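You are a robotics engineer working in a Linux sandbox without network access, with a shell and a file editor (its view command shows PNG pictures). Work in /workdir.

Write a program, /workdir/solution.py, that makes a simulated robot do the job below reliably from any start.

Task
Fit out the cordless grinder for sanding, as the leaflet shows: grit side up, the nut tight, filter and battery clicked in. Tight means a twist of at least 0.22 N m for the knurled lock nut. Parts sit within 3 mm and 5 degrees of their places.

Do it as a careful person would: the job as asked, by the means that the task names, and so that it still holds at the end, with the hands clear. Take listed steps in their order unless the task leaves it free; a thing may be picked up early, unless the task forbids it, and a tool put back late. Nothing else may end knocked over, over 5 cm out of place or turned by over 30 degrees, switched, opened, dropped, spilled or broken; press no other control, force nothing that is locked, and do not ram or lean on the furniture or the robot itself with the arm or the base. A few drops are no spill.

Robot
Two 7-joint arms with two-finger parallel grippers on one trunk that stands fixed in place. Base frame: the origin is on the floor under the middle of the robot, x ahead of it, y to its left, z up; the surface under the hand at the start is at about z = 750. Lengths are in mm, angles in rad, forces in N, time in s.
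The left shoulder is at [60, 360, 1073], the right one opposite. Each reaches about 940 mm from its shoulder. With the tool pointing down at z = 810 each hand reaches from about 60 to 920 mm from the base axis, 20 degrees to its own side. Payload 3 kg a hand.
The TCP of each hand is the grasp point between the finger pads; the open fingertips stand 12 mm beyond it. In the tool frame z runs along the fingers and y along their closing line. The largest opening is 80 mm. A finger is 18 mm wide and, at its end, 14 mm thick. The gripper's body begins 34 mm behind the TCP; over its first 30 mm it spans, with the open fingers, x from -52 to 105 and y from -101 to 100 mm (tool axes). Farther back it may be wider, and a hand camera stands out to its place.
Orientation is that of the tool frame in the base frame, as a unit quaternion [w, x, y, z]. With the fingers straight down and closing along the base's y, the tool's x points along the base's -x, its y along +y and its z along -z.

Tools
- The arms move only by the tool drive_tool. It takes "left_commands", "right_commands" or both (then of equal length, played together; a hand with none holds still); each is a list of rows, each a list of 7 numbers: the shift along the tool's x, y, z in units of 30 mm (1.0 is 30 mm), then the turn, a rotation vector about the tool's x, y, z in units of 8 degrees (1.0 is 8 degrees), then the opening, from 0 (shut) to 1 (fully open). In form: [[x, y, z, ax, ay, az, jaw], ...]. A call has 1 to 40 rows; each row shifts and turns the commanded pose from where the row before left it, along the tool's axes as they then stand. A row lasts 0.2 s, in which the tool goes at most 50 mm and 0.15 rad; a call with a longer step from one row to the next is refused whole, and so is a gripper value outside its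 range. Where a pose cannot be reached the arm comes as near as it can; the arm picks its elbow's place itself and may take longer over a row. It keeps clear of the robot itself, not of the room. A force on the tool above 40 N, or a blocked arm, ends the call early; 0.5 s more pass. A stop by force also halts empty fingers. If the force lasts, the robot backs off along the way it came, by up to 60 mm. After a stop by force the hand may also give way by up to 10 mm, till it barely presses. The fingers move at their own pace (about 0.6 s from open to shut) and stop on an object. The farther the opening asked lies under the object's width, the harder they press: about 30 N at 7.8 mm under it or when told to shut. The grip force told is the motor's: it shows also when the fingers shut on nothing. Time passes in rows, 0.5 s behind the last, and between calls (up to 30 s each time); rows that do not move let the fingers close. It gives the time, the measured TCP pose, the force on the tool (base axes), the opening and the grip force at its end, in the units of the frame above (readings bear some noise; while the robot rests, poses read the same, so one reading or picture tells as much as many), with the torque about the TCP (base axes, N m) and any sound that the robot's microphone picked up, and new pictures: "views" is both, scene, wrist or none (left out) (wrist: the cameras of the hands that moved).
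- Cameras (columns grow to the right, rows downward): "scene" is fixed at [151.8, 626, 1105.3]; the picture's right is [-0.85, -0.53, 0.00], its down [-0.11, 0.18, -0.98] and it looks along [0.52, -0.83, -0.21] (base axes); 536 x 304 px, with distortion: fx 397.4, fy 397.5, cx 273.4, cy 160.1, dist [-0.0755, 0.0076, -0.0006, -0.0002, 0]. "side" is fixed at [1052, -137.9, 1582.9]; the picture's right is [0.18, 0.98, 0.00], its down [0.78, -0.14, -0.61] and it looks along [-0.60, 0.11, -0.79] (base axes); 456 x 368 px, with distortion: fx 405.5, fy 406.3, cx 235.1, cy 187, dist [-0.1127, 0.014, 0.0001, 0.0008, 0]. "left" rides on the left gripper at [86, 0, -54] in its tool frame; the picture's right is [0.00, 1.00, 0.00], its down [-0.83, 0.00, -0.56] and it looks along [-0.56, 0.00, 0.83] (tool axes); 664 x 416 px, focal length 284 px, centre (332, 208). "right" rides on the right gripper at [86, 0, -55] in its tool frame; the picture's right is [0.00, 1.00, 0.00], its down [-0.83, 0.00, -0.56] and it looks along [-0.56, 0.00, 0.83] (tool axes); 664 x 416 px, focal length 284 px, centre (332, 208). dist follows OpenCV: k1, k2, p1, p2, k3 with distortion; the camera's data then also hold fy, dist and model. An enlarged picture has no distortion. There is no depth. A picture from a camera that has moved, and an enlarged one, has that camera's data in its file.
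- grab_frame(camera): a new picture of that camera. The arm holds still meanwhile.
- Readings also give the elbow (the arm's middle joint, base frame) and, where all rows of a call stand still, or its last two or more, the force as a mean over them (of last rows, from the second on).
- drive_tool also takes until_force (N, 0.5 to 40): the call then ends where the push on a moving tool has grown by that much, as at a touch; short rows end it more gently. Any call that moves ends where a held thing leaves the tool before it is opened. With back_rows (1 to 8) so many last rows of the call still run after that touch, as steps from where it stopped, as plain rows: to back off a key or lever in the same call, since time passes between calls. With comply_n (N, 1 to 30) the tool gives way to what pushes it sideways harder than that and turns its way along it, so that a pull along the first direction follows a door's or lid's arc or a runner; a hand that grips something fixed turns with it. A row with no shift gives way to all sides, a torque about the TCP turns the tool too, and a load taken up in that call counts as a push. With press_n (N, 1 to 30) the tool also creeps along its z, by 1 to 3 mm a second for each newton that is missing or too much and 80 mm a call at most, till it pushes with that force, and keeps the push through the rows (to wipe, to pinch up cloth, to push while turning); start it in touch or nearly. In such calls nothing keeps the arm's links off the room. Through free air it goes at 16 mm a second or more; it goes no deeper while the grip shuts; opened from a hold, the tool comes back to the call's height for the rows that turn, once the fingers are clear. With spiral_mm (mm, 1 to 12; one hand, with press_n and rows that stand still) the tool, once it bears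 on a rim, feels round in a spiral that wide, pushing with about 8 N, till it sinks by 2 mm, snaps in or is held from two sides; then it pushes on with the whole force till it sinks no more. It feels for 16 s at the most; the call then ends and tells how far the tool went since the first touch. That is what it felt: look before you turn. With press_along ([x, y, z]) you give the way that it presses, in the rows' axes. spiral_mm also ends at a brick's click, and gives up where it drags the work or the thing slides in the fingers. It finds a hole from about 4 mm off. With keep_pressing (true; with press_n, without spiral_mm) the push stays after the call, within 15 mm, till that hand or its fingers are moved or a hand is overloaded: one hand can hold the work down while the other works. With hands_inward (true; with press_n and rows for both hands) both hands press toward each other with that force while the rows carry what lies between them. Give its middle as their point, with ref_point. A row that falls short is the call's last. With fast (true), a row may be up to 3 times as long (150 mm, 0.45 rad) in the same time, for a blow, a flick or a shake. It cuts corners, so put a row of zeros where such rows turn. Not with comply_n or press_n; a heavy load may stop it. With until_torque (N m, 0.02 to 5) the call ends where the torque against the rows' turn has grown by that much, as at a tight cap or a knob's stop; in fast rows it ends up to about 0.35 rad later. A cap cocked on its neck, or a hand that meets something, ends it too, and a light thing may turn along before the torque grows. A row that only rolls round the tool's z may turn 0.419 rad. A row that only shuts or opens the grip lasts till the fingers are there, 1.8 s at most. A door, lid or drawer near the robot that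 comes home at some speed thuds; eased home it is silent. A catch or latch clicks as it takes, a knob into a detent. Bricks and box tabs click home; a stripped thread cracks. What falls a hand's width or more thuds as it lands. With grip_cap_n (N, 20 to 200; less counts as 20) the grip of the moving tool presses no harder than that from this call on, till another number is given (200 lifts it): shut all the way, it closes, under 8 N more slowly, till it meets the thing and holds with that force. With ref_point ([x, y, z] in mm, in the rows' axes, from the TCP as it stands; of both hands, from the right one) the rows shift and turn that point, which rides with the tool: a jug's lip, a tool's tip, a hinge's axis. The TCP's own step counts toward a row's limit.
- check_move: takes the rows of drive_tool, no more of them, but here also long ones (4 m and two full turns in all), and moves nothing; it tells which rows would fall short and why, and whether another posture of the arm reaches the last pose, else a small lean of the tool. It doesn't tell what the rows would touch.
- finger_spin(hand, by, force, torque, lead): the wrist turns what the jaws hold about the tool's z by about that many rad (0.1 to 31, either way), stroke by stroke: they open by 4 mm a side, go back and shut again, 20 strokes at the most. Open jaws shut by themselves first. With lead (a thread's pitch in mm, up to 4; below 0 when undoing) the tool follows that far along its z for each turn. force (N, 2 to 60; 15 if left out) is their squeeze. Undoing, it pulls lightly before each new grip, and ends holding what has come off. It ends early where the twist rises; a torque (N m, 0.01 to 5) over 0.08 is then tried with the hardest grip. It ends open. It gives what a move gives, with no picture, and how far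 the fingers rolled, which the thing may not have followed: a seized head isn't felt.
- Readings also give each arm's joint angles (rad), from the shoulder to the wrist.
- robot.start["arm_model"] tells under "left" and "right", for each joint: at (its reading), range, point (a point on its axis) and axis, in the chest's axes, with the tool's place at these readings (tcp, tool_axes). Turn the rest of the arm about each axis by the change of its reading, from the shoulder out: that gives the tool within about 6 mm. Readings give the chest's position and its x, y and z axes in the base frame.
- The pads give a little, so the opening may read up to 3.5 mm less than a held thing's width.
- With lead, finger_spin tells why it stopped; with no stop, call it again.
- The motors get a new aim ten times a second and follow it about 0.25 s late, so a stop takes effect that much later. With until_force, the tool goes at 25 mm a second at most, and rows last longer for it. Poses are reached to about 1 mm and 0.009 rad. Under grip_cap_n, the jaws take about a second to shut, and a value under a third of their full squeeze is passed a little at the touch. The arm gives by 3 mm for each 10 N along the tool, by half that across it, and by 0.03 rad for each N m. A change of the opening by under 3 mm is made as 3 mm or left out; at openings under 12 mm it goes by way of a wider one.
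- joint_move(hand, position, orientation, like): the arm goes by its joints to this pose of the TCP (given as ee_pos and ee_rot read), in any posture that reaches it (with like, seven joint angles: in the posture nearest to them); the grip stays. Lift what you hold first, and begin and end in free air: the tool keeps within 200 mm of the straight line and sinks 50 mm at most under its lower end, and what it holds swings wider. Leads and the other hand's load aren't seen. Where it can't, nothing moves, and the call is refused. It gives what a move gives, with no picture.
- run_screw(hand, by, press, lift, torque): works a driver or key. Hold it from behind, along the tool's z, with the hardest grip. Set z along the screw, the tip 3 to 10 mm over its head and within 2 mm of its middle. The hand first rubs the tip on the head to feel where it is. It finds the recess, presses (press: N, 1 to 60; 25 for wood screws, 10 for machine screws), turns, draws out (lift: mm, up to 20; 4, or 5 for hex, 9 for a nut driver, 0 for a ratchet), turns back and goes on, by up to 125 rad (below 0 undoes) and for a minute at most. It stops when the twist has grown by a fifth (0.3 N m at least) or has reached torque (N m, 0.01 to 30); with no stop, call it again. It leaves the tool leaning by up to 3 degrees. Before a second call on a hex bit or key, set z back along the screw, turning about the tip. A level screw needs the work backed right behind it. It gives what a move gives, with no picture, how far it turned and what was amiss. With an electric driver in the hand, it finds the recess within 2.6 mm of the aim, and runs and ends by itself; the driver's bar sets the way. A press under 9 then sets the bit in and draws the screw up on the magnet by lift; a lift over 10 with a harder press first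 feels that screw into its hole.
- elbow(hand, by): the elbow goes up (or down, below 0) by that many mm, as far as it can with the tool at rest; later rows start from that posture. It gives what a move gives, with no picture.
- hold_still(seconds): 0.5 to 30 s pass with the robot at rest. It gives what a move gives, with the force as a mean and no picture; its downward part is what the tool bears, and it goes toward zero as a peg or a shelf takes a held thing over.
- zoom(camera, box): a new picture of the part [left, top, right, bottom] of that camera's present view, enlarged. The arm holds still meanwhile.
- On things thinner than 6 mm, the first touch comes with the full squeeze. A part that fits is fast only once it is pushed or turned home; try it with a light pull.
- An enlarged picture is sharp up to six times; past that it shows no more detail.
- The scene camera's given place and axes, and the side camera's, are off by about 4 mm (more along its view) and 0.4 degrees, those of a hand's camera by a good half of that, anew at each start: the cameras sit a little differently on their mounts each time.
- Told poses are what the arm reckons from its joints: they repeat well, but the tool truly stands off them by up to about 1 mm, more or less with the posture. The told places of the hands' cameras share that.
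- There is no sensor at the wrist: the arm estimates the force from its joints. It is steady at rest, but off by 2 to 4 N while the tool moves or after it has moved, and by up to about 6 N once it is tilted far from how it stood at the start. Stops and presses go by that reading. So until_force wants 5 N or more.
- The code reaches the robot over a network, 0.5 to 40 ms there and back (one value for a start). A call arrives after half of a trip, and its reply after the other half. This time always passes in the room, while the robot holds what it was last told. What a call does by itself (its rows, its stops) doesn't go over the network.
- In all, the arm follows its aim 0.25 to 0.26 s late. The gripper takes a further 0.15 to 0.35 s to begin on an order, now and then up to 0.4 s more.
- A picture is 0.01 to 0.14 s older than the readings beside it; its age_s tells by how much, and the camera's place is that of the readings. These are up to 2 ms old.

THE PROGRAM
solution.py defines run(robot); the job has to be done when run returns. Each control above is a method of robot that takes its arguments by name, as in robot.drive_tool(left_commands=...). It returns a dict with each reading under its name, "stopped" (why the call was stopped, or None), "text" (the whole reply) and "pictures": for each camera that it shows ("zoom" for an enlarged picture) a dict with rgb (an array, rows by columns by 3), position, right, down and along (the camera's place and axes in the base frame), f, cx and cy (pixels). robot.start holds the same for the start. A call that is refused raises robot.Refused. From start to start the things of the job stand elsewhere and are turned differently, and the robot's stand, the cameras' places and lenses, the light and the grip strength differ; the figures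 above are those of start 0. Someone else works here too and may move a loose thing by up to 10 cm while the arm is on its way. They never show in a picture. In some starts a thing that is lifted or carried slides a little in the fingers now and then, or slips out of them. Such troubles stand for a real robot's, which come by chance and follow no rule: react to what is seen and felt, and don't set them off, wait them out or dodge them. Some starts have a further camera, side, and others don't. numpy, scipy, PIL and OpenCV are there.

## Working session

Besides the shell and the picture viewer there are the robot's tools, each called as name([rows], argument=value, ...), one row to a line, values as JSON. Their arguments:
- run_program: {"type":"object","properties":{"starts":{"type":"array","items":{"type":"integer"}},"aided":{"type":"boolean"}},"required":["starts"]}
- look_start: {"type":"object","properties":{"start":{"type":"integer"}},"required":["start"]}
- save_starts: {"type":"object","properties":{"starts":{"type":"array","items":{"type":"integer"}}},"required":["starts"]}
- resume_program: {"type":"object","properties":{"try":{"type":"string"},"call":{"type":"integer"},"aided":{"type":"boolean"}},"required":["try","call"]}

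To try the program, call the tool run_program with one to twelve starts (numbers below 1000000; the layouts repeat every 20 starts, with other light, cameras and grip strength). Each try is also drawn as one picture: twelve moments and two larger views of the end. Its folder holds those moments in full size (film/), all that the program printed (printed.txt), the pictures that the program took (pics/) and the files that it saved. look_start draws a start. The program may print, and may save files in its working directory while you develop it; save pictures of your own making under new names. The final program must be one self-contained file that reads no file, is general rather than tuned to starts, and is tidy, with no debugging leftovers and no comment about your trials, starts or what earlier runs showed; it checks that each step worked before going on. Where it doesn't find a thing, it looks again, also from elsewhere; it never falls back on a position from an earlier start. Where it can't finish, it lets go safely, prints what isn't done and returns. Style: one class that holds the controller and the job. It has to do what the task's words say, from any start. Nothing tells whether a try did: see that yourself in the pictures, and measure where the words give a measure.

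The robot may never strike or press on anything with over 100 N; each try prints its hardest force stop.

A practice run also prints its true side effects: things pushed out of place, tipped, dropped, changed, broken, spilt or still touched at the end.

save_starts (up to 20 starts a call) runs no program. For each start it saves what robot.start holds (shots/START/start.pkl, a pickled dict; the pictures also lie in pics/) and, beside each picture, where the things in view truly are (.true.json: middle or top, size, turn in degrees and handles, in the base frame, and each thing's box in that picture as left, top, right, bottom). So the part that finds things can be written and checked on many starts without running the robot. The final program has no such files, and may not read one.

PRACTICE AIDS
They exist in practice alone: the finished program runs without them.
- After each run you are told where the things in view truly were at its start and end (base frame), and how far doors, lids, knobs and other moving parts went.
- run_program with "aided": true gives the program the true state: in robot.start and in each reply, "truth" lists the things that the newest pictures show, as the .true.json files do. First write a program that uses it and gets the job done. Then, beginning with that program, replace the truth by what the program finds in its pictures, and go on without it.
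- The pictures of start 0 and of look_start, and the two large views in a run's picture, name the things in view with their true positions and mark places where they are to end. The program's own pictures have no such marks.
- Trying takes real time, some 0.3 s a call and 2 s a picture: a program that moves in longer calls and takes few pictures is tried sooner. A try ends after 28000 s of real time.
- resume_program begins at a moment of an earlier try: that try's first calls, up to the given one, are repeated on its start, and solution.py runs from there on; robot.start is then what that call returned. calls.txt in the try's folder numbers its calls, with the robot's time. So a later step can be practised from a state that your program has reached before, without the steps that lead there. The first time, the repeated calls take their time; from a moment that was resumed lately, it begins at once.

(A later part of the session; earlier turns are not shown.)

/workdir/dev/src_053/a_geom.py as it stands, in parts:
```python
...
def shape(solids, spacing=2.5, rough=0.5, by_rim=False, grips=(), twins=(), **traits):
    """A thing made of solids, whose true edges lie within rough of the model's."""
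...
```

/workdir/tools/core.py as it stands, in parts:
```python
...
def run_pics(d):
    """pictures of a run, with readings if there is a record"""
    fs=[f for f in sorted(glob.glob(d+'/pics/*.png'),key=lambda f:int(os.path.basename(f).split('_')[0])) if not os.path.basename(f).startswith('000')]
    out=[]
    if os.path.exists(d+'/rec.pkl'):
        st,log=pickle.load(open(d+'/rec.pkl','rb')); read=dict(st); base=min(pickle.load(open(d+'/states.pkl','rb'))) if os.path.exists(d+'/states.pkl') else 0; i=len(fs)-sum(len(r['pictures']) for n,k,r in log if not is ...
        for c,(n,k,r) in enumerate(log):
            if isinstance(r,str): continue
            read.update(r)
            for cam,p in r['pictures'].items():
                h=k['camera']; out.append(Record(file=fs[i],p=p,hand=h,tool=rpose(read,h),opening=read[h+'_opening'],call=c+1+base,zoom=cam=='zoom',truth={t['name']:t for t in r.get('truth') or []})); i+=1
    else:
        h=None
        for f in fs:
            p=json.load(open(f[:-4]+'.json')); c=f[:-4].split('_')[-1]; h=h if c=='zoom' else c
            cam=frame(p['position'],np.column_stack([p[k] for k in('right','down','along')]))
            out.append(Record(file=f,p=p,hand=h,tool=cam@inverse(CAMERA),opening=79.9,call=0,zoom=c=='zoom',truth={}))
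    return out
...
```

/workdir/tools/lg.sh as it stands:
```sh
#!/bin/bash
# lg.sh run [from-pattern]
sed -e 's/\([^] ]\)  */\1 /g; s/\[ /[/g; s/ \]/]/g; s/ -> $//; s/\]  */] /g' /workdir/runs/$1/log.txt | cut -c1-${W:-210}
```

run_program(starts=[500,501,502,503,504,505,506,507,508,509])

```text
start 500: the program ran to its end; ended at 875 s after 460 calls; force stops 0; side effects: none; picture: runs/074_start500/film.png
truly, at the start (base frame, mm): disc guard middle [710.0, 147.0, 785.0], turned -90.0 degrees; brass inner flange middle [466.0, -22.0, 764.0], turned 73.0 degrees; rubber backing pad middle [715.0, 0.0, 803.0], turned -90.0 degrees; red fibre disc middle [715.0, -135.0, 805.0], turned -90.0 degrees; knurled lock nut middle [642.0, -319.0, 774.0], turned 103.0 degrees; orange dust filter middle [710.0, -285.0, 793.0], turned -90.0 degrees; battery pack middle [576.0, 182.0, 792.0], turned 100.0 degrees; cordless grinder middle [604.0, -71.0, 833.0], turned -90.0 degrees; used sanding disc middle [535.0, 405.0, 851.0], turned -90.0 degrees; grinder pad middle [535.0, 405.0, 844.0], turned to 0.0 degrees (shut 0.0, open 360.0); glue spreader middle [575.0, 555.0, 1021.0], turned -65.0 degrees; flat file middle [605.0, 325.0, 752.0], turned 3.0 degrees; laminate chip middle [390.0, -365.0, 751.0], turned -30.0 degrees; angle grinder middle [656.0, 405.0, 786.0], turned 180.0 degrees; grinder kit board middle [720.0, -85.0, 785.0], turned -90.0 degrees; cut-off glue bottle middle [575.0, 555.0, 885.0], turned -90.0 degrees
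truly, at the end (base frame, mm): disc guard middle [605.0, -163.0, 857.0], turned -91.0 degrees; brass inner flange middle [605.0, -181.0, 856.0], turned -147.0 degrees; rubber backing pad middle [605.0, -180.0, 868.0], turned -1.0 degrees; red fibre disc middle [604.0, -181.0, 876.0], turned 8.0 degrees; knurled lock nut middle [605.0, -181.0, 882.0], turned 7.0 degrees; orange dust filter middle [605.0, -31.0, 831.0], turned -90.0 degrees; battery pack middle [605.0, 45.0, 822.0], turned -90.0 degrees; glue spreader middle [575.0, 555.0, 1021.0], turned -65.0 degrees; used sanding disc middle [535.0, 405.0, 851.0], turned -90.0 degrees; grinder pad middle [535.0, 405.0, 844.0], turned to 0.0 degrees (shut 0.0, open 360.0); cut-off glue bottle middle [575.0, 555.0, 885.0], turned -90.0 degrees; angle grinder middle [656.0, 405.0, 786.0], turned 180.0 degrees; laminate chip middle [390.0, -365.0, 751.0], turned -30.0 degrees
truly, parts that move: grinder pad turns from 0 (shut) to 360 (open) degrees: 0 at the start, 0 to 0 on the way, 0 at the end; spindle lock button slides from 0 (shut) to 4 (open) mm: -0 at the start, -0 to -0 on the way, -0 at the end
The grinder is fitted out.

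start 501: the program ran to its end; ended at 879 s after 461 calls; force stops 0; side effects: none; picture: runs/074_start501/film.png
truly, at the start (base frame, mm): disc guard middle [688.0, 264.0, 770.0], turned 152.0 degrees; brass inner flange middle [449.0, -310.0, 754.0], turned 130.0 degrees; rubber backing pad middle [715.0, 0.0, 803.0], turned -90.0 degrees; red fibre disc middle [715.0, -135.0, 805.0], turned -90.0 degrees; knurled lock nut middle [692.0, -223.0, 774.0], turned 76.0 degrees; orange dust filter middle [710.0, -285.0, 793.0], turned -90.0 degrees; battery pack middle [572.0, 237.0, 787.0], turned 90.0 degrees; glue spreader middle [575.0, 555.0, 1021.0], turned -65.0 degrees; used sanding disc middle [535.0, 405.0, 851.0], turned -90.0 degrees; grinder pad middle [535.0, 405.0, 844.0], turned to 0.0 degrees (shut 0.0, open 360.0); cordless grinder middle [604.0, -71.0, 833.0], turned -90.0 degrees; angle grinder middle [656.0, 405.0, 786.0], turned 180.0 degrees; flat file middle [605.0, 325.0, 752.0], turned 3.0 degrees; cut-off glue bottle middle [575.0, 555.0, 885.0], turned -90.0 degrees; grinder switch middle [633.0, 439.0, 780.0], slid to 0.0 (shut 0.0, open 11.0); grinder leaflet middle [866.0, -85.0, 901.0], turned -90.0 degrees
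truly, at the end (base frame, mm): disc guard middle [605.0, -162.0, 857.0], turned -90.0 degrees; brass inner flange middle [605.0, -180.0, 856.0], turned 126.0 degrees; rubber backing pad middle [605.0, -180.0, 868.0], turned 0.0 degrees; red fibre disc middle [604.0, -180.0, 876.0], turned 7.0 degrees; knurled lock nut middle [605.0, -180.0, 882.0], turned 67.0 degrees; orange dust filter middle [605.0, -30.0, 831.0], turned -90.0 degrees; battery pack middle [605.0, 46.0, 822.0], turned -91.0 degrees; glue spreader middle [575.0, 555.0, 1021.0], turned -65.0 degrees; used sanding disc middle [535.0, 405.0, 851.0], turned -90.0 degrees; grinder pad middle [535.0, 405.0, 844.0], turned to 0.0 degrees (shut 0.0, open 360.0); cut-off glue bottle middle [575.0, 555.0, 885.0], turned -90.0 degrees; angle grinder middle [656.0, 405.0, 786.0], turned 180.0 degrees; grinder switch middle [633.0, 439.0, 780.0], slid to 0.0 (shut 0.0, open 11.0); laminate chip middle [390.0, -365.0, 751.0], turned -30.0 degrees
truly, parts that move: grinder pad turns from 0 (shut) to 360 (open) degrees: 0 at the start, 0 to 0 on the way, 0 at the end; grinder switch slides from 0 (shut) to 11 (open) mm: 0 at the start, 0 to 0 on the way, 0 at the end; spindle lock button slides from 0 (shut) to 4 (open) mm: -0 at the start, -0 to -0 on the way, -0 at the end
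The grinder is fitted out.

start 502: the program ran to its end; ended at 715 s after 382 calls; force stops 0; side effects: none; picture: runs/074_start502/film.png
truly, at the start (base frame, mm): disc guard middle [710.0, 297.0, 785.0], turned -90.0 degrees; brass inner flange middle [521.0, -192.0, 772.0], turned 108.0 degrees; rubber backing pad middle [715.0, 150.0, 803.0], turned -90.0 degrees; red fibre disc middle [715.0, 15.0, 805.0], turned -90.0 degrees; knurled lock nut middle [630.0, -136.0, 774.0], turned 57.0 degrees; orange dust filter middle [710.0, -135.0, 793.0], turned -90.0 degrees; battery pack middle [647.0, 402.0, 784.0], turned 90.0 degrees; cordless grinder middle [604.0, 79.0, 833.0], turned -90.0 degrees; used sanding disc middle [535.0, 555.0, 851.0], turned -90.0 degrees; grinder pad middle [535.0, 555.0, 844.0], turned to 0.0 degrees (shut 0.0, open 360.0); grinder kit board middle [720.0, 65.0, 785.0], turned -90.0 degrees; laminate chip middle [720.0, -250.0, 751.0], turned 50.0 degrees; glue spreader middle [575.0, 705.0, 1021.0], turned -65.0 degrees; grinder leaflet middle [866.0, 65.0, 901.0], turned -90.0 degrees; flat file middle [605.0, 475.0, 752.0], turned 3.0 degrees; angle grinder middle [656.0, 555.0, 786.0], turned 180.0 degrees
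truly, at the end (base frame, mm): disc guard middle [605.0, -12.0, 857.0], turned -91.0 degrees; brass inner flange middle [605.0, -31.0, 856.0], turned 113.0 degrees; rubber backing pad middle [605.0, -30.0, 868.0], turned -1.0 degrees; red fibre disc middle [604.0, -31.0, 876.0], turned 37.0 degrees; knurled lock nut middle [605.0, -30.0, 882.0], turned 79.0 degrees; orange dust filter middle [605.0, 120.0, 831.0], turned -90.0 degrees; battery pack middle [605.0, 195.0, 822.0], turned -90.0 degrees; used sanding disc middle [535.0, 555.0, 851.0], turned -90.0 degrees; grinder pad middle [535.0, 555.0, 844.0], turned to 0.0 degrees (shut 0.0, open 360.0); glue spreader middle [575.0, 705.0, 1021.0], turned -65.0 degrees
truly, parts that move: grinder pad turns from 0 (shut) to 360 (open) degrees: 0 at the start, 0 to 0 on the way, 0 at the end; grinder switch slides from 0 (shut) to 11 (open) mm: 0 at the start, 0 to 0 on the way, 0 at the end; spindle lock button slides from 0 (shut) to 4 (open) mm: -0 at the start, -0 to -0 on the way, -0 at the end
The grinder is fitted out.

start 503: the program ran to its end; ended at 612 s after 321 calls; force stops 0; side effects: none; picture: runs/074_start503/film.png
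truly, at the start (base frame, mm): disc guard middle [726.0, 376.0, 785.0], turned -165.0 degrees; brass inner flange middle [555.0, 207.0, 772.0], turned 3.0 degrees; rubber backing pad middle [765.0, 200.0, 803.0], turned -90.0 degrees; red fibre disc middle [765.0, 65.0, 805.0], turned -90.0 degrees; knurled lock nut middle [688.0, -88.0, 774.0], turned -112.0 degrees; orange dust filter middle [760.0, -85.0, 792.0], turned -90.0 degrees; battery pack middle [615.0, 347.0, 806.0], turned -90.0 degrees; used sanding disc middle [585.0, 605.0, 851.0], turned -90.0 degrees; grinder pad middle [585.0, 605.0, 844.0], turned to 0.0 degrees (shut 0.0, open 360.0); cordless grinder middle [654.0, 129.0, 833.0], turned -90.0 degrees; laminate chip middle [770.0, -200.0, 751.0], turned 50.0 degrees
truly, at the end (base frame, mm): disc guard middle [655.0, 38.0, 857.0], turned -90.0 degrees; brass inner flange middle [655.0, 19.0, 856.0], turned 5.0 degrees; rubber backing pad middle [654.0, 20.0, 868.0], turned 2.0 degrees; red fibre disc middle [654.0, 20.0, 876.0], turned 31.0 degrees; knurled lock nut middle [655.0, 20.0, 882.0], turned -108.0 degrees; orange dust filter middle [655.0, 170.0, 831.0], turned -90.0 degrees; battery pack middle [655.0, 245.0, 822.0], turned -90.0 degrees; used sanding disc middle [585.0, 605.0, 851.0], turned -90.0 degrees; grinder pad middle [585.0, 605.0, 844.0], turned to 0.0 degrees (shut 0.0, open 360.0); glue spreader middle [625.0, 755.0, 1021.0], turned -65.0 degrees
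truly, parts that move: grinder pad turns from 0 (shut) to 360 (open) degrees: 0 at the start, 0 to 0 on the way, 0 at the end; grinder switch slides from 0 (shut) to 11 (open) mm: 0 at the start, 0 to 0 on the way, 0 at the end
The grinder is fitted out.

start 504: the program ran to its end; ended at 791 s after 435 calls; force stops 0; side effects: none; picture: runs/074_start504/film.png
truly, at the start (base frame, mm): disc guard middle [710.0, 147.0, 785.0], turned -90.0 degrees; brass inner flange middle [539.0, -24.0, 772.0], turned 80.0 degrees; rubber backing pad middle [715.0, 0.0, 803.0], turned -90.0 degrees; red fibre disc middle [715.0, -135.0, 805.0], turned -90.0 degrees; knurled lock nut middle [676.0, -211.0, 774.0], turned 2.0 degrees; orange dust filter middle [710.0, -285.0, 793.0], turned -90.0 degrees; battery pack middle [595.0, 251.0, 774.0], turned 80.0 degrees; glue spreader middle [575.0, 555.0, 1021.0], turned -65.0 degrees; used sanding disc middle [535.0, 405.0, 851.0], turned -90.0 degrees; grinder pad middle [535.0, 405.0, 844.0], turned to 0.0 degrees (shut 0.0, open 360.0); cut-off glue bottle middle [575.0, 555.0, 885.0], turned -90.0 degrees; angle grinder middle [656.0, 405.0, 786.0], turned 180.0 degrees; cordless grinder middle [604.0, -71.0, 833.0], turned -90.0 degrees; grinder switch middle [633.0, 439.0, 780.0], slid to 0.0 (shut 0.0, open 11.0); flat file middle [605.0, 325.0, 752.0], turned 3.0 degrees; grinder leaflet middle [866.0, -85.0, 901.0], turned -90.0 degrees
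truly, at the end (base frame, mm): disc guard middle [605.0, -163.0, 857.0], turned -91.0 degrees; brass inner flange middle [606.0, -181.0, 856.0], turned 50.0 degrees; rubber backing pad middle [605.0, -181.0, 868.0], turned 0.0 degrees; red fibre disc middle [604.0, -181.0, 876.0], turned 9.0 degrees; knurled lock nut middle [605.0, -181.0, 882.0], turned -2.0 degrees; orange dust filter middle [605.0, -31.0, 831.0], turned -90.0 degrees; battery pack middle [606.0, 44.0, 822.0], turned -89.0 degrees; glue spreader middle [575.0, 555.0, 1021.0], turned -65.0 degrees; used sanding disc middle [535.0, 405.0, 851.0], turned -90.0 degrees; grinder pad middle [535.0, 405.0, 844.0], turned to 0.0 degrees (shut 0.0, open 360.0); cut-off glue bottle middle [575.0, 555.0, 885.0], turned -90.0 degrees; angle grinder middle [656.0, 405.0, 786.0], turned 180.0 degrees; grinder switch middle [633.0, 439.0, 780.0], slid to 0.0 (shut 0.0, open 11.0); laminate chip middle [390.0, -365.0, 751.0], turned -30.0 degrees
truly, parts that move: grinder pad turns from 0 (shut) to 360 (open) degrees: 0 at the start, 0 to 0 on the way, 0 at the end; grinder switch slides from 0 (shut) to 11 (open) mm: 0 at the start, 0 to 0 on the way, 0 at the end
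The grinder is fitted out.

start 505: the program ran to its end; ended at 712 s after 387 calls; force stops 1, the hardest at 40 N; side effects: none; picture: runs/074_start505/film.png
truly, at the start (base frame, mm): disc guard middle [686.0, 362.0, 768.0], turned 64.0 degrees; brass inner flange middle [499.0, -138.0, 754.0], turned 157.0 degrees; rubber backing pad middle [765.0, 100.0, 803.0], turned -90.0 degrees; red fibre disc middle [765.0, -35.0, 805.0], turned -90.0 degrees; knurled lock nut middle [682.0, -175.0, 774.0], turned -51.0 degrees; orange dust filter middle [760.0, -185.0, 793.0], turned -90.0 degrees; battery pack middle [615.0, 247.0, 806.0], turned -90.0 degrees; used sanding disc middle [585.0, 505.0, 851.0], turned -90.0 degrees; grinder pad middle [585.0, 505.0, 844.0], turned to 0.0 degrees (shut 0.0, open 360.0); glue spreader middle [625.0, 655.0, 1021.0], turned -65.0 degrees; cordless grinder middle [654.0, 29.0, 833.0], turned -90.0 degrees; laminate chip middle [770.0, -300.0, 751.0], turned 50.0 degrees; flat file middle [655.0, 425.0, 752.0], turned 3.0 degrees; angle grinder middle [706.0, 505.0, 786.0], turned 180.0 degrees; cut-off glue bottle middle [625.0, 655.0, 885.0], turned -90.0 degrees; laminate chip middle [440.0, -265.0, 751.0], turned -30.0 degrees
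truly, at the end (base frame, mm): disc guard middle [655.0, -61.0, 857.0], turned -91.0 degrees; brass inner flange middle [656.0, -80.0, 856.0], turned 157.0 degrees; rubber backing pad middle [655.0, -80.0, 868.0], turned 0.0 degrees; red fibre disc middle [654.0, -81.0, 876.0], turned 16.0 degrees; knurled lock nut middle [655.0, -80.0, 882.0], turned -180.0 degrees; orange dust filter middle [655.0, 70.0, 831.0], turned -90.0 degrees; battery pack middle [655.0, 146.0, 822.0], turned -90.0 degrees; used sanding disc middle [585.0, 505.0, 851.0], turned -90.0 degrees; glue spreader middle [625.0, 655.0, 1021.0], turned -65.0 degrees; grinder pad middle [585.0, 505.0, 844.0], turned to 0.0 degrees (shut 0.0, open 360.0); cut-off glue bottle middle [625.0, 655.0, 885.0], turned -90.0 degrees
truly, parts that move: grinder pad turns from 0 (shut) to 360 (open) degrees: 0 at the start, 0 to 0 on the way, 0 at the end
The grinder is fitted out.

start 506: the program ran to its end; ended at 961 s after 491 calls; force stops 0; side effects: none; picture: runs/074_start506/film.png
truly, at the start (base frame, mm): disc guard middle [692.0, 247.0, 771.0], turned -5.0 degrees; brass inner flange middle [537.0, 38.0, 772.0], turned -94.0 degrees; rubber backing pad middle [715.0, 0.0, 803.0], turned -90.0 degrees; red fibre disc middle [715.0, -135.0, 805.0], turned -90.0 degrees; knurled lock nut middle [676.0, -225.0, 774.0], turned 58.0 degrees; orange dust filter middle [710.0, -285.0, 793.0], turned -90.0 degrees; battery pack middle [600.0, 277.0, 778.0], turned 93.0 degrees; glue spreader middle [575.0, 555.0, 1021.0], turned -65.0 degrees; used sanding disc middle [535.0, 405.0, 851.0], turned -90.0 degrees; grinder pad middle [535.0, 405.0, 844.0], turned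 to 0.0 degrees (shut 0.0, open 360.0); cut-off glue bottle middle [575.0, 555.0, 885.0], turned -90.0 degrees; angle grinder middle [656.0, 405.0, 786.0], turned 180.0 degrees; grinder switch middle [633.0, 439.0, 780.0], slid to 0.0 (shut 0.0, open 11.0); flat file middle [605.0, 325.0, 752.0], turned 3.0 degrees; cordless grinder middle [604.0, -71.0, 833.0], turned -90.0 degrees; grinder kit board middle [720.0, -85.0, 785.0], turned -90.0 degrees
truly, at the end (base frame, mm): disc guard middle [604.0, -161.0, 857.0], turned -90.0 degrees; brass inner flange middle [604.0, -179.0, 856.0], turned -97.0 degrees; rubber backing pad middle [604.0, -179.0, 868.0], turned 1.0 degrees; red fibre disc middle [603.0, -180.0, 876.0], turned 9.0 degrees; knurled lock nut middle [604.0, -179.0, 882.0], turned 53.0 degrees; orange dust filter middle [605.0, -29.0, 831.0], turned -90.0 degrees; battery pack middle [605.0, 46.0, 822.0], turned -90.0 degrees; glue spreader middle [575.0, 555.0, 1021.0], turned -65.0 degrees; used sanding disc middle [535.0, 405.0, 851.0], turned -90.0 degrees; grinder pad middle [535.0, 405.0, 844.0], turned to 0.0 degrees (shut 0.0, open 360.0); cut-off glue bottle middle [575.0, 555.0, 885.0], turned -90.0 degrees; angle grinder middle [656.0, 405.0, 786.0], turned 180.0 degrees; grinder switch middle [633.0, 439.0, 780.0], slid to 0.0 (shut 0.0, open 11.0); laminate chip middle [390.0, -365.0, 751.0], turned -30.0 degrees
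truly, parts that move: grinder pad turns from 0 (shut) to 360 (open) degrees: 0 at the start, 0 to 0 on the way, 0 at the end; grinder switch slides from 0 (shut) to 11 (open) mm: 0 at the start, 0 to 0 on the way, 0 at the end; spindle lock button slides from 0 (shut) to 4 (open) mm: -0 at the start, -0 to -0 on the way, -0 at the end
Fitting the lock nut: the filter is no longer where it was.
The grinder is fitted out.

start 507: the program ran to its end; ended at 782 s after 444 calls; force stops 0; side effects: none; picture: runs/074_start507/film.png
truly, at the start (base frame, mm): disc guard middle [710.0, 147.0, 785.0], turned -90.0 degrees; brass inner flange middle [443.0, -348.0, 754.0], turned 110.0 degrees; rubber backing pad middle [715.0, 0.0, 803.0], turned -90.0 degrees; red fibre disc middle [715.0, -135.0, 805.0], turned -90.0 degrees; knurled lock nut middle [718.0, -228.0, 774.0], turned -110.0 degrees; orange dust filter middle [710.0, -285.0, 792.0], turned -90.0 degrees; battery pack middle [594.0, 197.0, 792.0], turned 107.0 degrees; used sanding disc middle [535.0, 405.0, 851.0], turned -90.0 degrees; grinder pad middle [535.0, 405.0, 844.0], turned to 0.0 degrees (shut 0.0, open 360.0); cordless grinder middle [604.0, -71.0, 833.0], turned -90.0 degrees; flat file middle [605.0, 325.0, 752.0], turned 3.0 degrees; angle grinder middle [656.0, 405.0, 786.0], turned 180.0 degrees; glue spreader middle [575.0, 555.0, 1021.0], turned -65.0 degrees; grinder kit board middle [720.0, -85.0, 785.0], turned -90.0 degrees; grinder leaflet middle [866.0, -85.0, 901.0], turned -90.0 degrees; cut-off glue bottle middle [575.0, 555.0, 885.0], turned -90.0 degrees
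truly, at the end (base frame, mm): disc guard middle [605.0, -161.0, 857.0], turned -90.0 degrees; brass inner flange middle [606.0, -179.0, 856.0], turned 113.0 degrees; rubber backing pad middle [606.0, -179.0, 868.0], turned 0.0 degrees; red fibre disc middle [604.0, -180.0, 876.0], turned 6.0 degrees; knurled lock nut middle [605.0, -180.0, 882.0], turned -69.0 degrees; orange dust filter middle [605.0, -30.0, 831.0], turned -90.0 degrees; battery pack middle [605.0, 46.0, 822.0], turned -91.0 degrees; glue spreader middle [575.0, 555.0, 1021.0], turned -65.0 degrees; used sanding disc middle [535.0, 405.0, 851.0], turned -90.0 degrees; grinder pad middle [535.0, 405.0, 844.0], turned to 0.0 degrees (shut 0.0, open 360.0); cut-off glue bottle middle [575.0, 555.0, 885.0], turned -90.0 degrees; angle grinder middle [656.0, 405.0, 786.0], turned 180.0 degrees; laminate chip middle [390.0, -365.0, 751.0], turned -30.0 degrees
truly, parts that move: grinder pad turns from 0 (shut) to 360 (open) degrees: 0 at the start, 0 to 0 on the way, 0 at the end
Fitting the flange: the flange slipped out of the fingers.
Fitting the flange: the flange slipped out of the fingers.
The grinder is fitted out.

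start 508: the program ran to its end; ended at 808 s after 421 calls; force stops 0; side effects: none; picture: runs/074_start508/film.png
truly, at the start (base frame, mm): disc guard middle [710.0, 297.0, 785.0], turned -90.0 degrees; brass inner flange middle [441.0, 147.0, 754.0], turned -27.0 degrees; rubber backing pad middle [715.0, 150.0, 803.0], turned -90.0 degrees; red fibre disc middle [715.0, 15.0, 805.0], turned -90.0 degrees; knurled lock nut middle [571.0, -99.0, 774.0], turned -23.0 degrees; orange dust filter middle [710.0, -135.0, 793.0], turned -90.0 degrees; battery pack middle [652.0, 405.0, 783.0], turned 60.0 degrees; used sanding disc middle [535.0, 555.0, 851.0], turned -90.0 degrees; grinder pad middle [535.0, 555.0, 844.0], turned to 0.0 degrees (shut 0.0, open 360.0); glue spreader middle [575.0, 705.0, 1021.0], turned -65.0 degrees; angle grinder middle [656.0, 555.0, 786.0], turned -180.0 degrees; flat file middle [605.0, 475.0, 752.0], turned 3.0 degrees; cut-off glue bottle middle [575.0, 705.0, 885.0], turned -90.0 degrees; cordless grinder middle [604.0, 79.0, 833.0], turned -90.0 degrees; grinder switch middle [633.0, 589.0, 780.0], slid to 0.0 (shut 0.0, open 11.0); laminate chip middle [390.0, -215.0, 751.0], turned -30.0 degrees
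truly, at the end (base frame, mm): disc guard middle [603.0, -12.0, 857.0], turned -90.0 degrees; brass inner flange middle [603.0, -30.0, 856.0], turned -30.0 degrees; rubber backing pad middle [602.0, -31.0, 868.0], turned 2.0 degrees; red fibre disc middle [602.0, -31.0, 876.0], turned 39.0 degrees; knurled lock nut middle [603.0, -30.0, 882.0], turned -41.0 degrees; orange dust filter middle [604.0, 120.0, 831.0], turned -90.0 degrees; battery pack middle [604.0, 195.0, 822.0], turned -91.0 degrees; used sanding disc middle [535.0, 555.0, 851.0], turned -90.0 degrees; grinder pad middle [535.0, 555.0, 844.0], turned to 0.0 degrees (shut 0.0, open 360.0); glue spreader middle [575.0, 705.0, 1021.0], turned -65.0 degrees
truly, parts that move: grinder pad turns from 0 (shut) to 360 (open) degrees: 0 at the start, 0 to 0 on the way, 0 at the end; grinder switch slides from 0 (shut) to 11 (open) mm: 0 at the start, 0 to 0 on the way, 0 at the end
The grinder is fitted out.

start 509: the program ran to its end; ended at 710 s after 380 calls; force stops 0; side effects: none; picture: runs/074_start509/film.png
truly, at the start (base frame, mm): disc guard middle [663.0, 296.0, 785.0], turned -180.0 degrees; brass inner flange middle [443.0, -10.0, 754.0], turned 172.0 degrees; rubber backing pad middle [715.0, 100.0, 803.0], turned -90.0 degrees; red fibre disc middle [715.0, -35.0, 805.0], turned -90.0 degrees; knurled lock nut middle [636.0, -158.0, 774.0], turned 147.0 degrees; orange dust filter middle [710.0, -185.0, 792.0], turned -90.0 degrees; battery pack middle [565.0, 269.0, 792.0], turned -141.0 degrees; cordless grinder middle [604.0, 29.0, 833.0], turned -90.0 degrees; used sanding disc middle [535.0, 505.0, 851.0], turned -90.0 degrees; grinder pad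 middle [535.0, 505.0, 844.0], turned to 0.0 degrees (shut 0.0, open 360.0); grinder leaflet middle [866.0, 15.0, 901.0], turned -90.0 degrees; grinder kit board middle [720.0, 15.0, 785.0], turned -90.0 degrees; flat file middle [605.0, 425.0, 752.0], turned 3.0 degrees; glue spreader middle [575.0, 655.0, 1021.0], turned -65.0 degrees; angle grinder middle [656.0, 505.0, 786.0], turned 180.0 degrees; laminate chip middle [720.0, -300.0, 751.0], turned 50.0 degrees
truly, at the end (base frame, mm): disc guard middle [605.0, -62.0, 857.0], turned -91.0 degrees; brass inner flange middle [606.0, -79.0, 856.0], turned 170.0 degrees; rubber backing pad middle [606.0, -80.0, 868.0], turned -2.0 degrees; red fibre disc middle [604.0, -80.0, 876.0], turned 38.0 degrees; knurled lock nut middle [605.0, -80.0, 882.0], turned 17.0 degrees; orange dust filter middle [605.0, 70.0, 831.0], turned -90.0 degrees; battery pack middle [605.0, 146.0, 822.0], turned -90.0 degrees; glue spreader middle [575.0, 655.0, 1021.0], turned -65.0 degrees; used sanding disc middle [535.0, 505.0, 851.0], turned -90.0 degrees; grinder pad middle [535.0, 505.0, 844.0], turned to 0.0 degrees (shut 0.0, open 360.0); cut-off glue bottle middle [575.0, 655.0, 885.0], turned -90.0 degrees
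truly, parts that move: grinder pad turns from 0 (shut) to 360 (open) degrees: 0 at the start, 0 to 0 on the way, 0 at the end; grinder switch slides from 0 (shut) to 11 (open) mm: 0 at the start, 0 to 0 on the way, 0 at the end
The grinder is fitted out.
```

```bash
cd /workdir && python3 - <<'E'
import cv2,glob,numpy as np
ims=[]
for d in sorted(glob.glob('runs/074_*')):
    fs=sorted([f for f in glob.glob(d+'/pics/*.png') if f.endswith(('left.png','right.png'))],key=lambda f:int(f.split('/')[-1].split('_')[0]))
    i=cv2.imread(fs[-1]); i=cv2.resize(i,None,fx=.6,fy=.6,interpolation=cv2.INTER_AREA); cv2.putText(i,d[-3:],(4,14),0,.5,(0,255,255),1); ims.append(i)
H=max(i.shape[0] for i in ims);W=max(i.shape[1] for i in ims);M=np.zeros((3*H,4*W,3),np.uint8)
for k,i in enumerate(ims): M[k//4*H:k//4*H+i.shape[0],k%4*W:k%4*W+i.shape[1]]=i
cv2.imwrite('/tmp/a.png',M)
E
awk '{printf "%s:%s%s ", $1, substr($4,1,1), ($4=="drive_tool"||$4=="finger_spin")?sprintf("%.0f",$2-p):""; p=$2}' runs/074_start505/calls.txt; tools/lg.sh 073_start411 | grep -E "\] (install|keep_guard)" | cut -c1-50
```

```text
1:d2 2:g 3:g 4:d1 5:g 6:g 7:c 8:d2 9:c 10:d2 11:g 12:z 13:z 14:z 15:z 16:z 17:z 18:z 19:z 20:z 21:z 22:c 23:d2 24:c 25:d3 26:g 27:z 28:z 29:z 30:z 31:c 32:d4 33:d1 34:c 35:d3 36:g 37:z 38:d2 39:d3 40:d2 41:d2 42:z 43:c 44:d2 45:d6 46:d1 47:z 48:g 49:d2 50:z 51:g 52:d1 53:d4 54:z 55:d2 56:d2 57:d1 58:z 59:c 60:d1 61:d7 62:d1 63:d1 64:c 65:d3 66:g 67:z 68:c 69:d2 70:g 71:z 72:d2 73:d3 74:d2 75:d2 76:z 77:c 78:d2 79:d2 80:z 81:g 82:d1 83:z 84:g 85:d1 86:d8 87:z 88:d1 89:d1 90:z 91:c 92:d4 93:c 94:d3 95:d2 96:g 97:z 98:d2 99:d3 100:d1 101:d1 102:d1 103:d2 104:d1 105:d1 106:d2 107:d2 108:d2 109:z 110:c 111:d2 112:d8 113:d2 114:d1 115:c 116:d4 117:g 118:z 119:c 120:d1 121:z 122:z 123:z 124:d2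 125:d1 126:d1 127:d1 128:z 129:z 130:d1 131:d1 132:d1 133:d1 134:d2 135:z 136:z 137:d4 138:z 139:z 140:d2 141:d2 142:z 143:c 144:d4 145:c 146:d1 147:d4 148:d1 149:g 150:z 151:d2 152:d3 153:d1 154:d2 155:d1 156:d1 157:d1 158:d1 159:d1 160:d1 161:d1 162:d1 163:d1 164:d1 165:d4 166:d2 167:z 168:c 169:d2 170:d6 171:d1 172:c 173:d3 174:g 175:z 176:c 177:d1 178:d1 179:d1 180:z 181:z 182:z 183:d1 184:d1 185:d1 186:d1 187:d1 188:d1 189:d1 190:d1 191:z 192:z 193:d1 194:d1 195:d1 196:d2 197:z 198:z 199:d1 200:z 201:z 202:d1 203:d3 204:z 205:c 206:d3 207:c 208:d4 209:c 210:d4 211:g 212:z 213:d2 214:d3 215:d2 216:d2 217:z 218:c 219:d2 220:d4 221:d2 222:z 223:d2 224:z 225:g 226:d2 227:d1 228:d1 229:c 230:d2 231:g 232:z 233:d2 234:d3 235:d2 236:d2 237:z 238:c 239:d2 240:d2 241:d1 242:z 243:g 244:d1 245:z 246:g 247:d1 248:d1 249:z 250:d1 251:d1 252:z 253:g 254:d1 255:d2 256:z 257:d1 258:f30 259:d1 260:f32 261:d1 262:f31 263:d1 264:f32 265:d1 266:f31 267:d1 268:f31 269:d1 270:f14 271:d1 272:d1 273:z 274:c 275:d1 276:d2 277:g 278:z 279:c 280:d1 281:g 282:z 283:c 284:d3 285:c 286:d3 287:g 288:d1 289:d4 290:d4 291:c 292:d4 293:g 294:d2 295:d2 296:d2 297:d1 298:c 299:d3 300:d1 301:d2 302:d3 303:d2 304:d3 305:d1 306:c 307:d1 308:d4 309:d2 310:g 311:z 312:c 313:d4 314:d1 315:g 316:z 317:d2 318:d3 319:d2 320:d2 321:z 322:c 323:d2 324:d3 325:d1 326:z 327:g 328:d2 329:z 330:g 331:d1 332:z 333:g 334:d1 335:d8 336:z 337:d4 338:d5 339:d2 340:d1 341:z 342:c 343:d3 344:d2 345:g 346:z 347:c 348:d3 349:c 350:d3 351:g 352:z 353:d2 354:d3 355:d2 356:d2 357:z 358:c 359:d3 360:z 361:g 362:d7 363:z 364:g 365:d1 366:z 367:g 368:d1 369:z 370:g 371:d1 372:d8 373:d4 374:z 375:d3 376:d5 377:d1 378:d1 379:z 380:c 381:d3 382:c 383:d4 384:g 385:z 386:c 387:d4 [26] install guard -> (58s)
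[56] keep_guard_level -> (7s)
[62] install flange -> (35s)
[87] install backing pad -> (77s)
[136] install fibre disc -> (84s)
[197] install lock nut -> (542s)
[298] keep_guard_level -> (34s)
[324] install filter -> (54s)
[349] keep_guard_level -> (4s)
[354] install battery -> (83s)
[403] keep_guard_level -> (7s)
```

View /tmp/a.png

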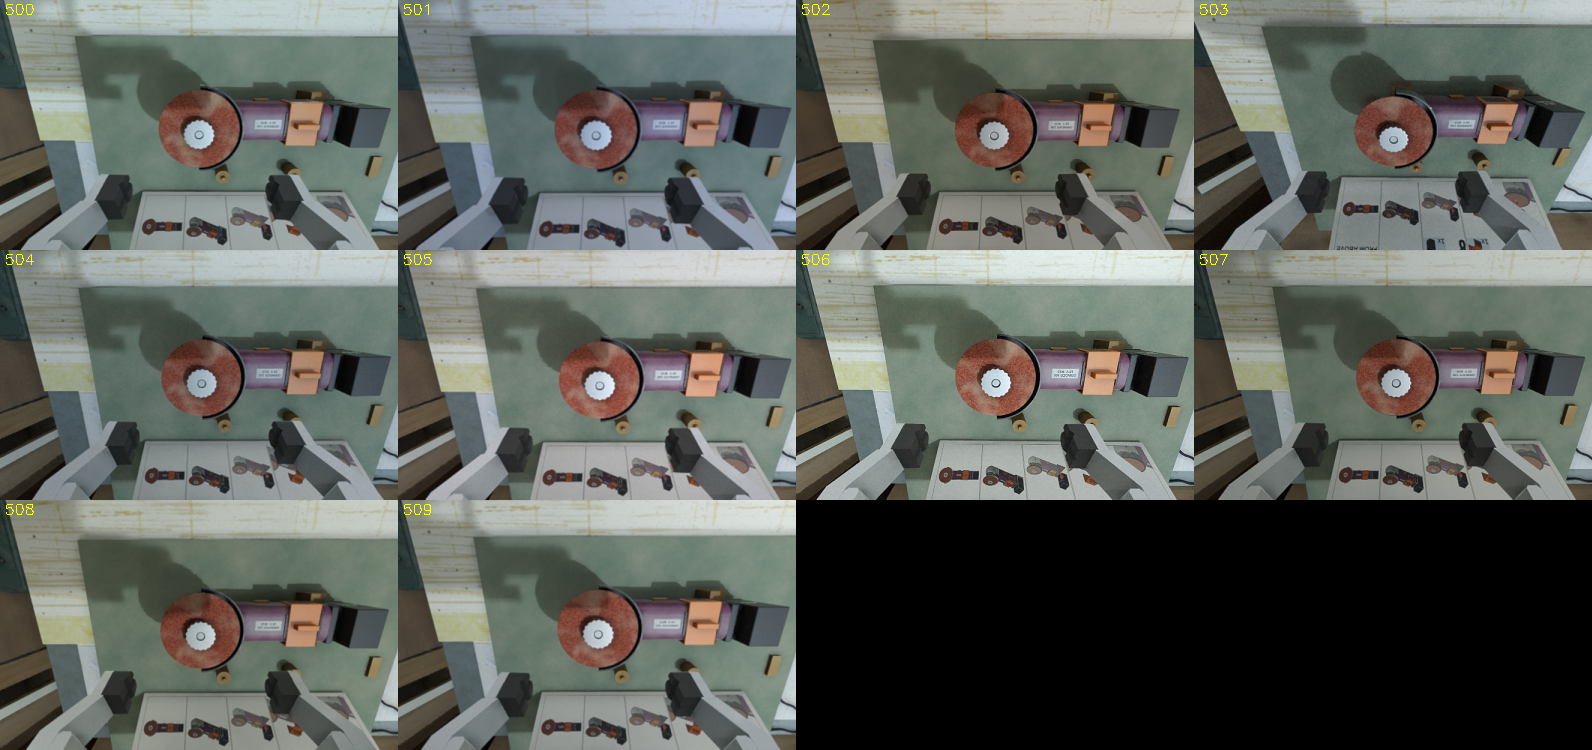

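```bash
cd /workdir && cmp solution.py dev/solution_074.py && cat > solution.py <<'E'
def run(robot):
    print({k:v for k,v in robot.start.items() if k=='stopped' or k.endswith(('ee_pos','t_force','opening')) or 'stop' in k})
E
```

```text
(no output)
```

resume_program(try="074_start505", call=305)

```text
start 505: the program ran to its end; ended at 593 s after 0 calls; force stops 1, the hardest at 40 N; side effects: none; picture: runs/075_start505/film.png
truly, at the start (base frame, mm): disc guard middle [686.0, 362.0, 768.0], turned 64.0 degrees; brass inner flange middle [499.0, -138.0, 754.0], turned 157.0 degrees; rubber backing pad middle [765.0, 100.0, 803.0], turned -90.0 degrees; red fibre disc middle [765.0, -35.0, 805.0], turned -90.0 degrees; knurled lock nut middle [682.0, -175.0, 774.0], turned -51.0 degrees; orange dust filter middle [760.0, -185.0, 793.0], turned -90.0 degrees; battery pack middle [615.0, 247.0, 806.0], turned -90.0 degrees; used sanding disc middle [585.0, 505.0, 851.0], turned -90.0 degrees; grinder pad middle [585.0, 505.0, 844.0], turned to 0.0 degrees (shut 0.0, open 360.0); glue spreader middle [625.0, 655.0, 1021.0], turned -65.0 degrees; cordless grinder middle [654.0, 29.0, 833.0], turned -90.0 degrees; laminate chip middle [770.0, -300.0, 751.0], turned 50.0 degrees; flat file middle [655.0, 425.0, 752.0], turned 3.0 degrees; angle grinder middle [706.0, 505.0, 786.0], turned 180.0 degrees; cut-off glue bottle middle [625.0, 655.0, 885.0], turned -90.0 degrees; laminate chip middle [440.0, -265.0, 751.0], turned -30.0 degrees
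truly, at the end (base frame, mm): disc guard middle [655.0, -62.0, 857.0], turned -90.0 degrees; brass inner flange middle [656.0, -80.0, 856.0], turned 157.0 degrees; rubber backing pad middle [655.0, -80.0, 868.0], turned 0.0 degrees; red fibre disc middle [654.0, -81.0, 876.0], turned 16.0 degrees; knurled lock nut middle [655.0, -80.0, 882.0], turned -180.0 degrees; orange dust filter middle [760.0, -186.0, 793.0], turned -90.0 degrees; battery pack middle [615.0, 247.0, 806.0], turned -90.0 degrees; cordless grinder middle [654.0, 29.0, 832.0], turned -90.0 degrees; laminate chip middle [770.0, -300.0, 751.0], turned 50.0 degrees; grinder kit board middle [770.0, 14.0, 785.0], turned -90.0 degrees; laminate chip middle [440.0, -265.0, 751.0], turned -30.0 degrees; grinder leaflet middle [916.0, 14.0, 901.0], turned -90.0 degrees; used sanding disc middle [585.0, 505.0, 851.0], turned -90.0 degrees; glue spreader middle [625.0, 655.0, 1021.0], turned -65.0 degrees; grinder pad middle [585.0, 505.0, 844.0], turned to 0.0 degrees (shut 0.0, open 360.0); cut-off glue bottle middle [625.0, 655.0, 885.0], turned -90.0 degrees
truly, parts that move: grinder pad turns from 0 (shut) to 360 (open) degrees: 0 at the start, 0 to 0 on the way, 0 at the end
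{'stopped': None, 'left_ee_pos': [400.5, 389.6, 1150.5], 'left_force': [1.5, 1.1, -0.3], 'left_opening': 0.0, 'right_ee_pos': [653.8, -153.9, 853.1], 'right_force': [0.6, -1.5, 3.8], 'right_opening': 57.5, 'stops so far': '1, the hardest at 40 N'}
```

resume_program(try="074_start505", call=257)

```text
start 505: the program ran to its end; ended at 340 s after 0 calls; force stops 1, the hardest at 40 N; side effects: sg nut is still touched; picture: runs/076_start505/film.png
truly, at the start (base frame, mm): disc guard middle [686.0, 362.0, 768.0], turned 64.0 degrees; brass inner flange middle [499.0, -138.0, 754.0], turned 157.0 degrees; rubber backing pad middle [765.0, 100.0, 803.0], turned -90.0 degrees; red fibre disc middle [765.0, -35.0, 805.0], turned -90.0 degrees; knurled lock nut middle [682.0, -175.0, 774.0], turned -51.0 degrees; orange dust filter middle [760.0, -185.0, 793.0], turned -90.0 degrees; battery pack middle [615.0, 247.0, 806.0], turned -90.0 degrees; used sanding disc middle [585.0, 505.0, 851.0], turned -90.0 degrees; grinder pad middle [585.0, 505.0, 844.0], turned to 0.0 degrees (shut 0.0, open 360.0); glue spreader middle [625.0, 655.0, 1021.0], turned -65.0 degrees; cordless grinder middle [654.0, 29.0, 833.0], turned -90.0 degrees; laminate chip middle [770.0, -300.0, 751.0], turned 50.0 degrees; flat file middle [655.0, 425.0, 752.0], turned 3.0 degrees; angle grinder middle [706.0, 505.0, 786.0], turned 180.0 degrees; cut-off glue bottle middle [625.0, 655.0, 885.0], turned -90.0 degrees; laminate chip middle [440.0, -265.0, 751.0], turned -30.0 degrees
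truly, at the end (base frame, mm): disc guard middle [654.0, -59.0, 858.0], turned -90.0 degrees; brass inner flange middle [656.0, -80.0, 856.0], turned 158.0 degrees; rubber backing pad middle [655.0, -79.0, 868.0], turned 0.0 degrees; red fibre disc middle [654.0, -80.0, 876.0], turned 17.0 degrees; knurled lock nut middle [655.0, -80.0, 891.0], turned -174.0 degrees; orange dust filter middle [760.0, -186.0, 793.0], turned -90.0 degrees; battery pack middle [615.0, 247.0, 806.0], turned -90.0 degrees; cordless grinder middle [654.0, 29.0, 832.0], turned -90.0 degrees; grinder kit board middle [770.0, 15.0, 785.0], turned -90.0 degrees; grinder leaflet middle [916.0, 14.0, 901.0], turned -90.0 degrees; laminate chip middle [770.0, -300.0, 751.0], turned 50.0 degrees; laminate chip middle [440.0, -265.0, 751.0], turned -30.0 degrees; used sanding disc middle [585.0, 505.0, 851.0], turned -90.0 degrees; glue spreader middle [625.0, 655.0, 1021.0], turned -65.0 degrees; grinder pad middle [585.0, 505.0, 844.0], turned to 0.0 degrees (shut 0.0, open 360.0); cut-off glue bottle middle [625.0, 655.0, 885.0], turned -90.0 degrees
truly, parts that move: grinder pad turns from 0 (shut) to 360 (open) degrees: 0 at the start, 0 to 0 on the way, 0 at the end
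{'stopped': None, 'left_ee_pos': [400.5, 390.2, 1148.4], 'left_force': [1.0, 1.7, -1.2], 'left_opening': 5.2, 'right_ee_pos': [654.7, -79.5, 900.6], 'right_force': [1.1, -1.8, 2.2], 'right_opening': 35.0, 'stops so far': '1, the hardest at 40 N'}
```

```bash
cd /workdir && wc -l solution.py dev/solution_074.py && cp dev/solution_074.py solution.py && cmp solution.py dev/solution_074.py && wc -l solution.py && python3 -m py_compile solution.py && echo ok && grep -nE "open\(|imwrite|imread|np\.save|np\.load|pickle|truth" solution.py; ls
```

```text
     2 solution.py
  1907 dev/solution_074.py
  1909 total
1907 solution.py
ok
__pycache__
dev
pics
runs
shots
solution.py
src
start0
tools
```

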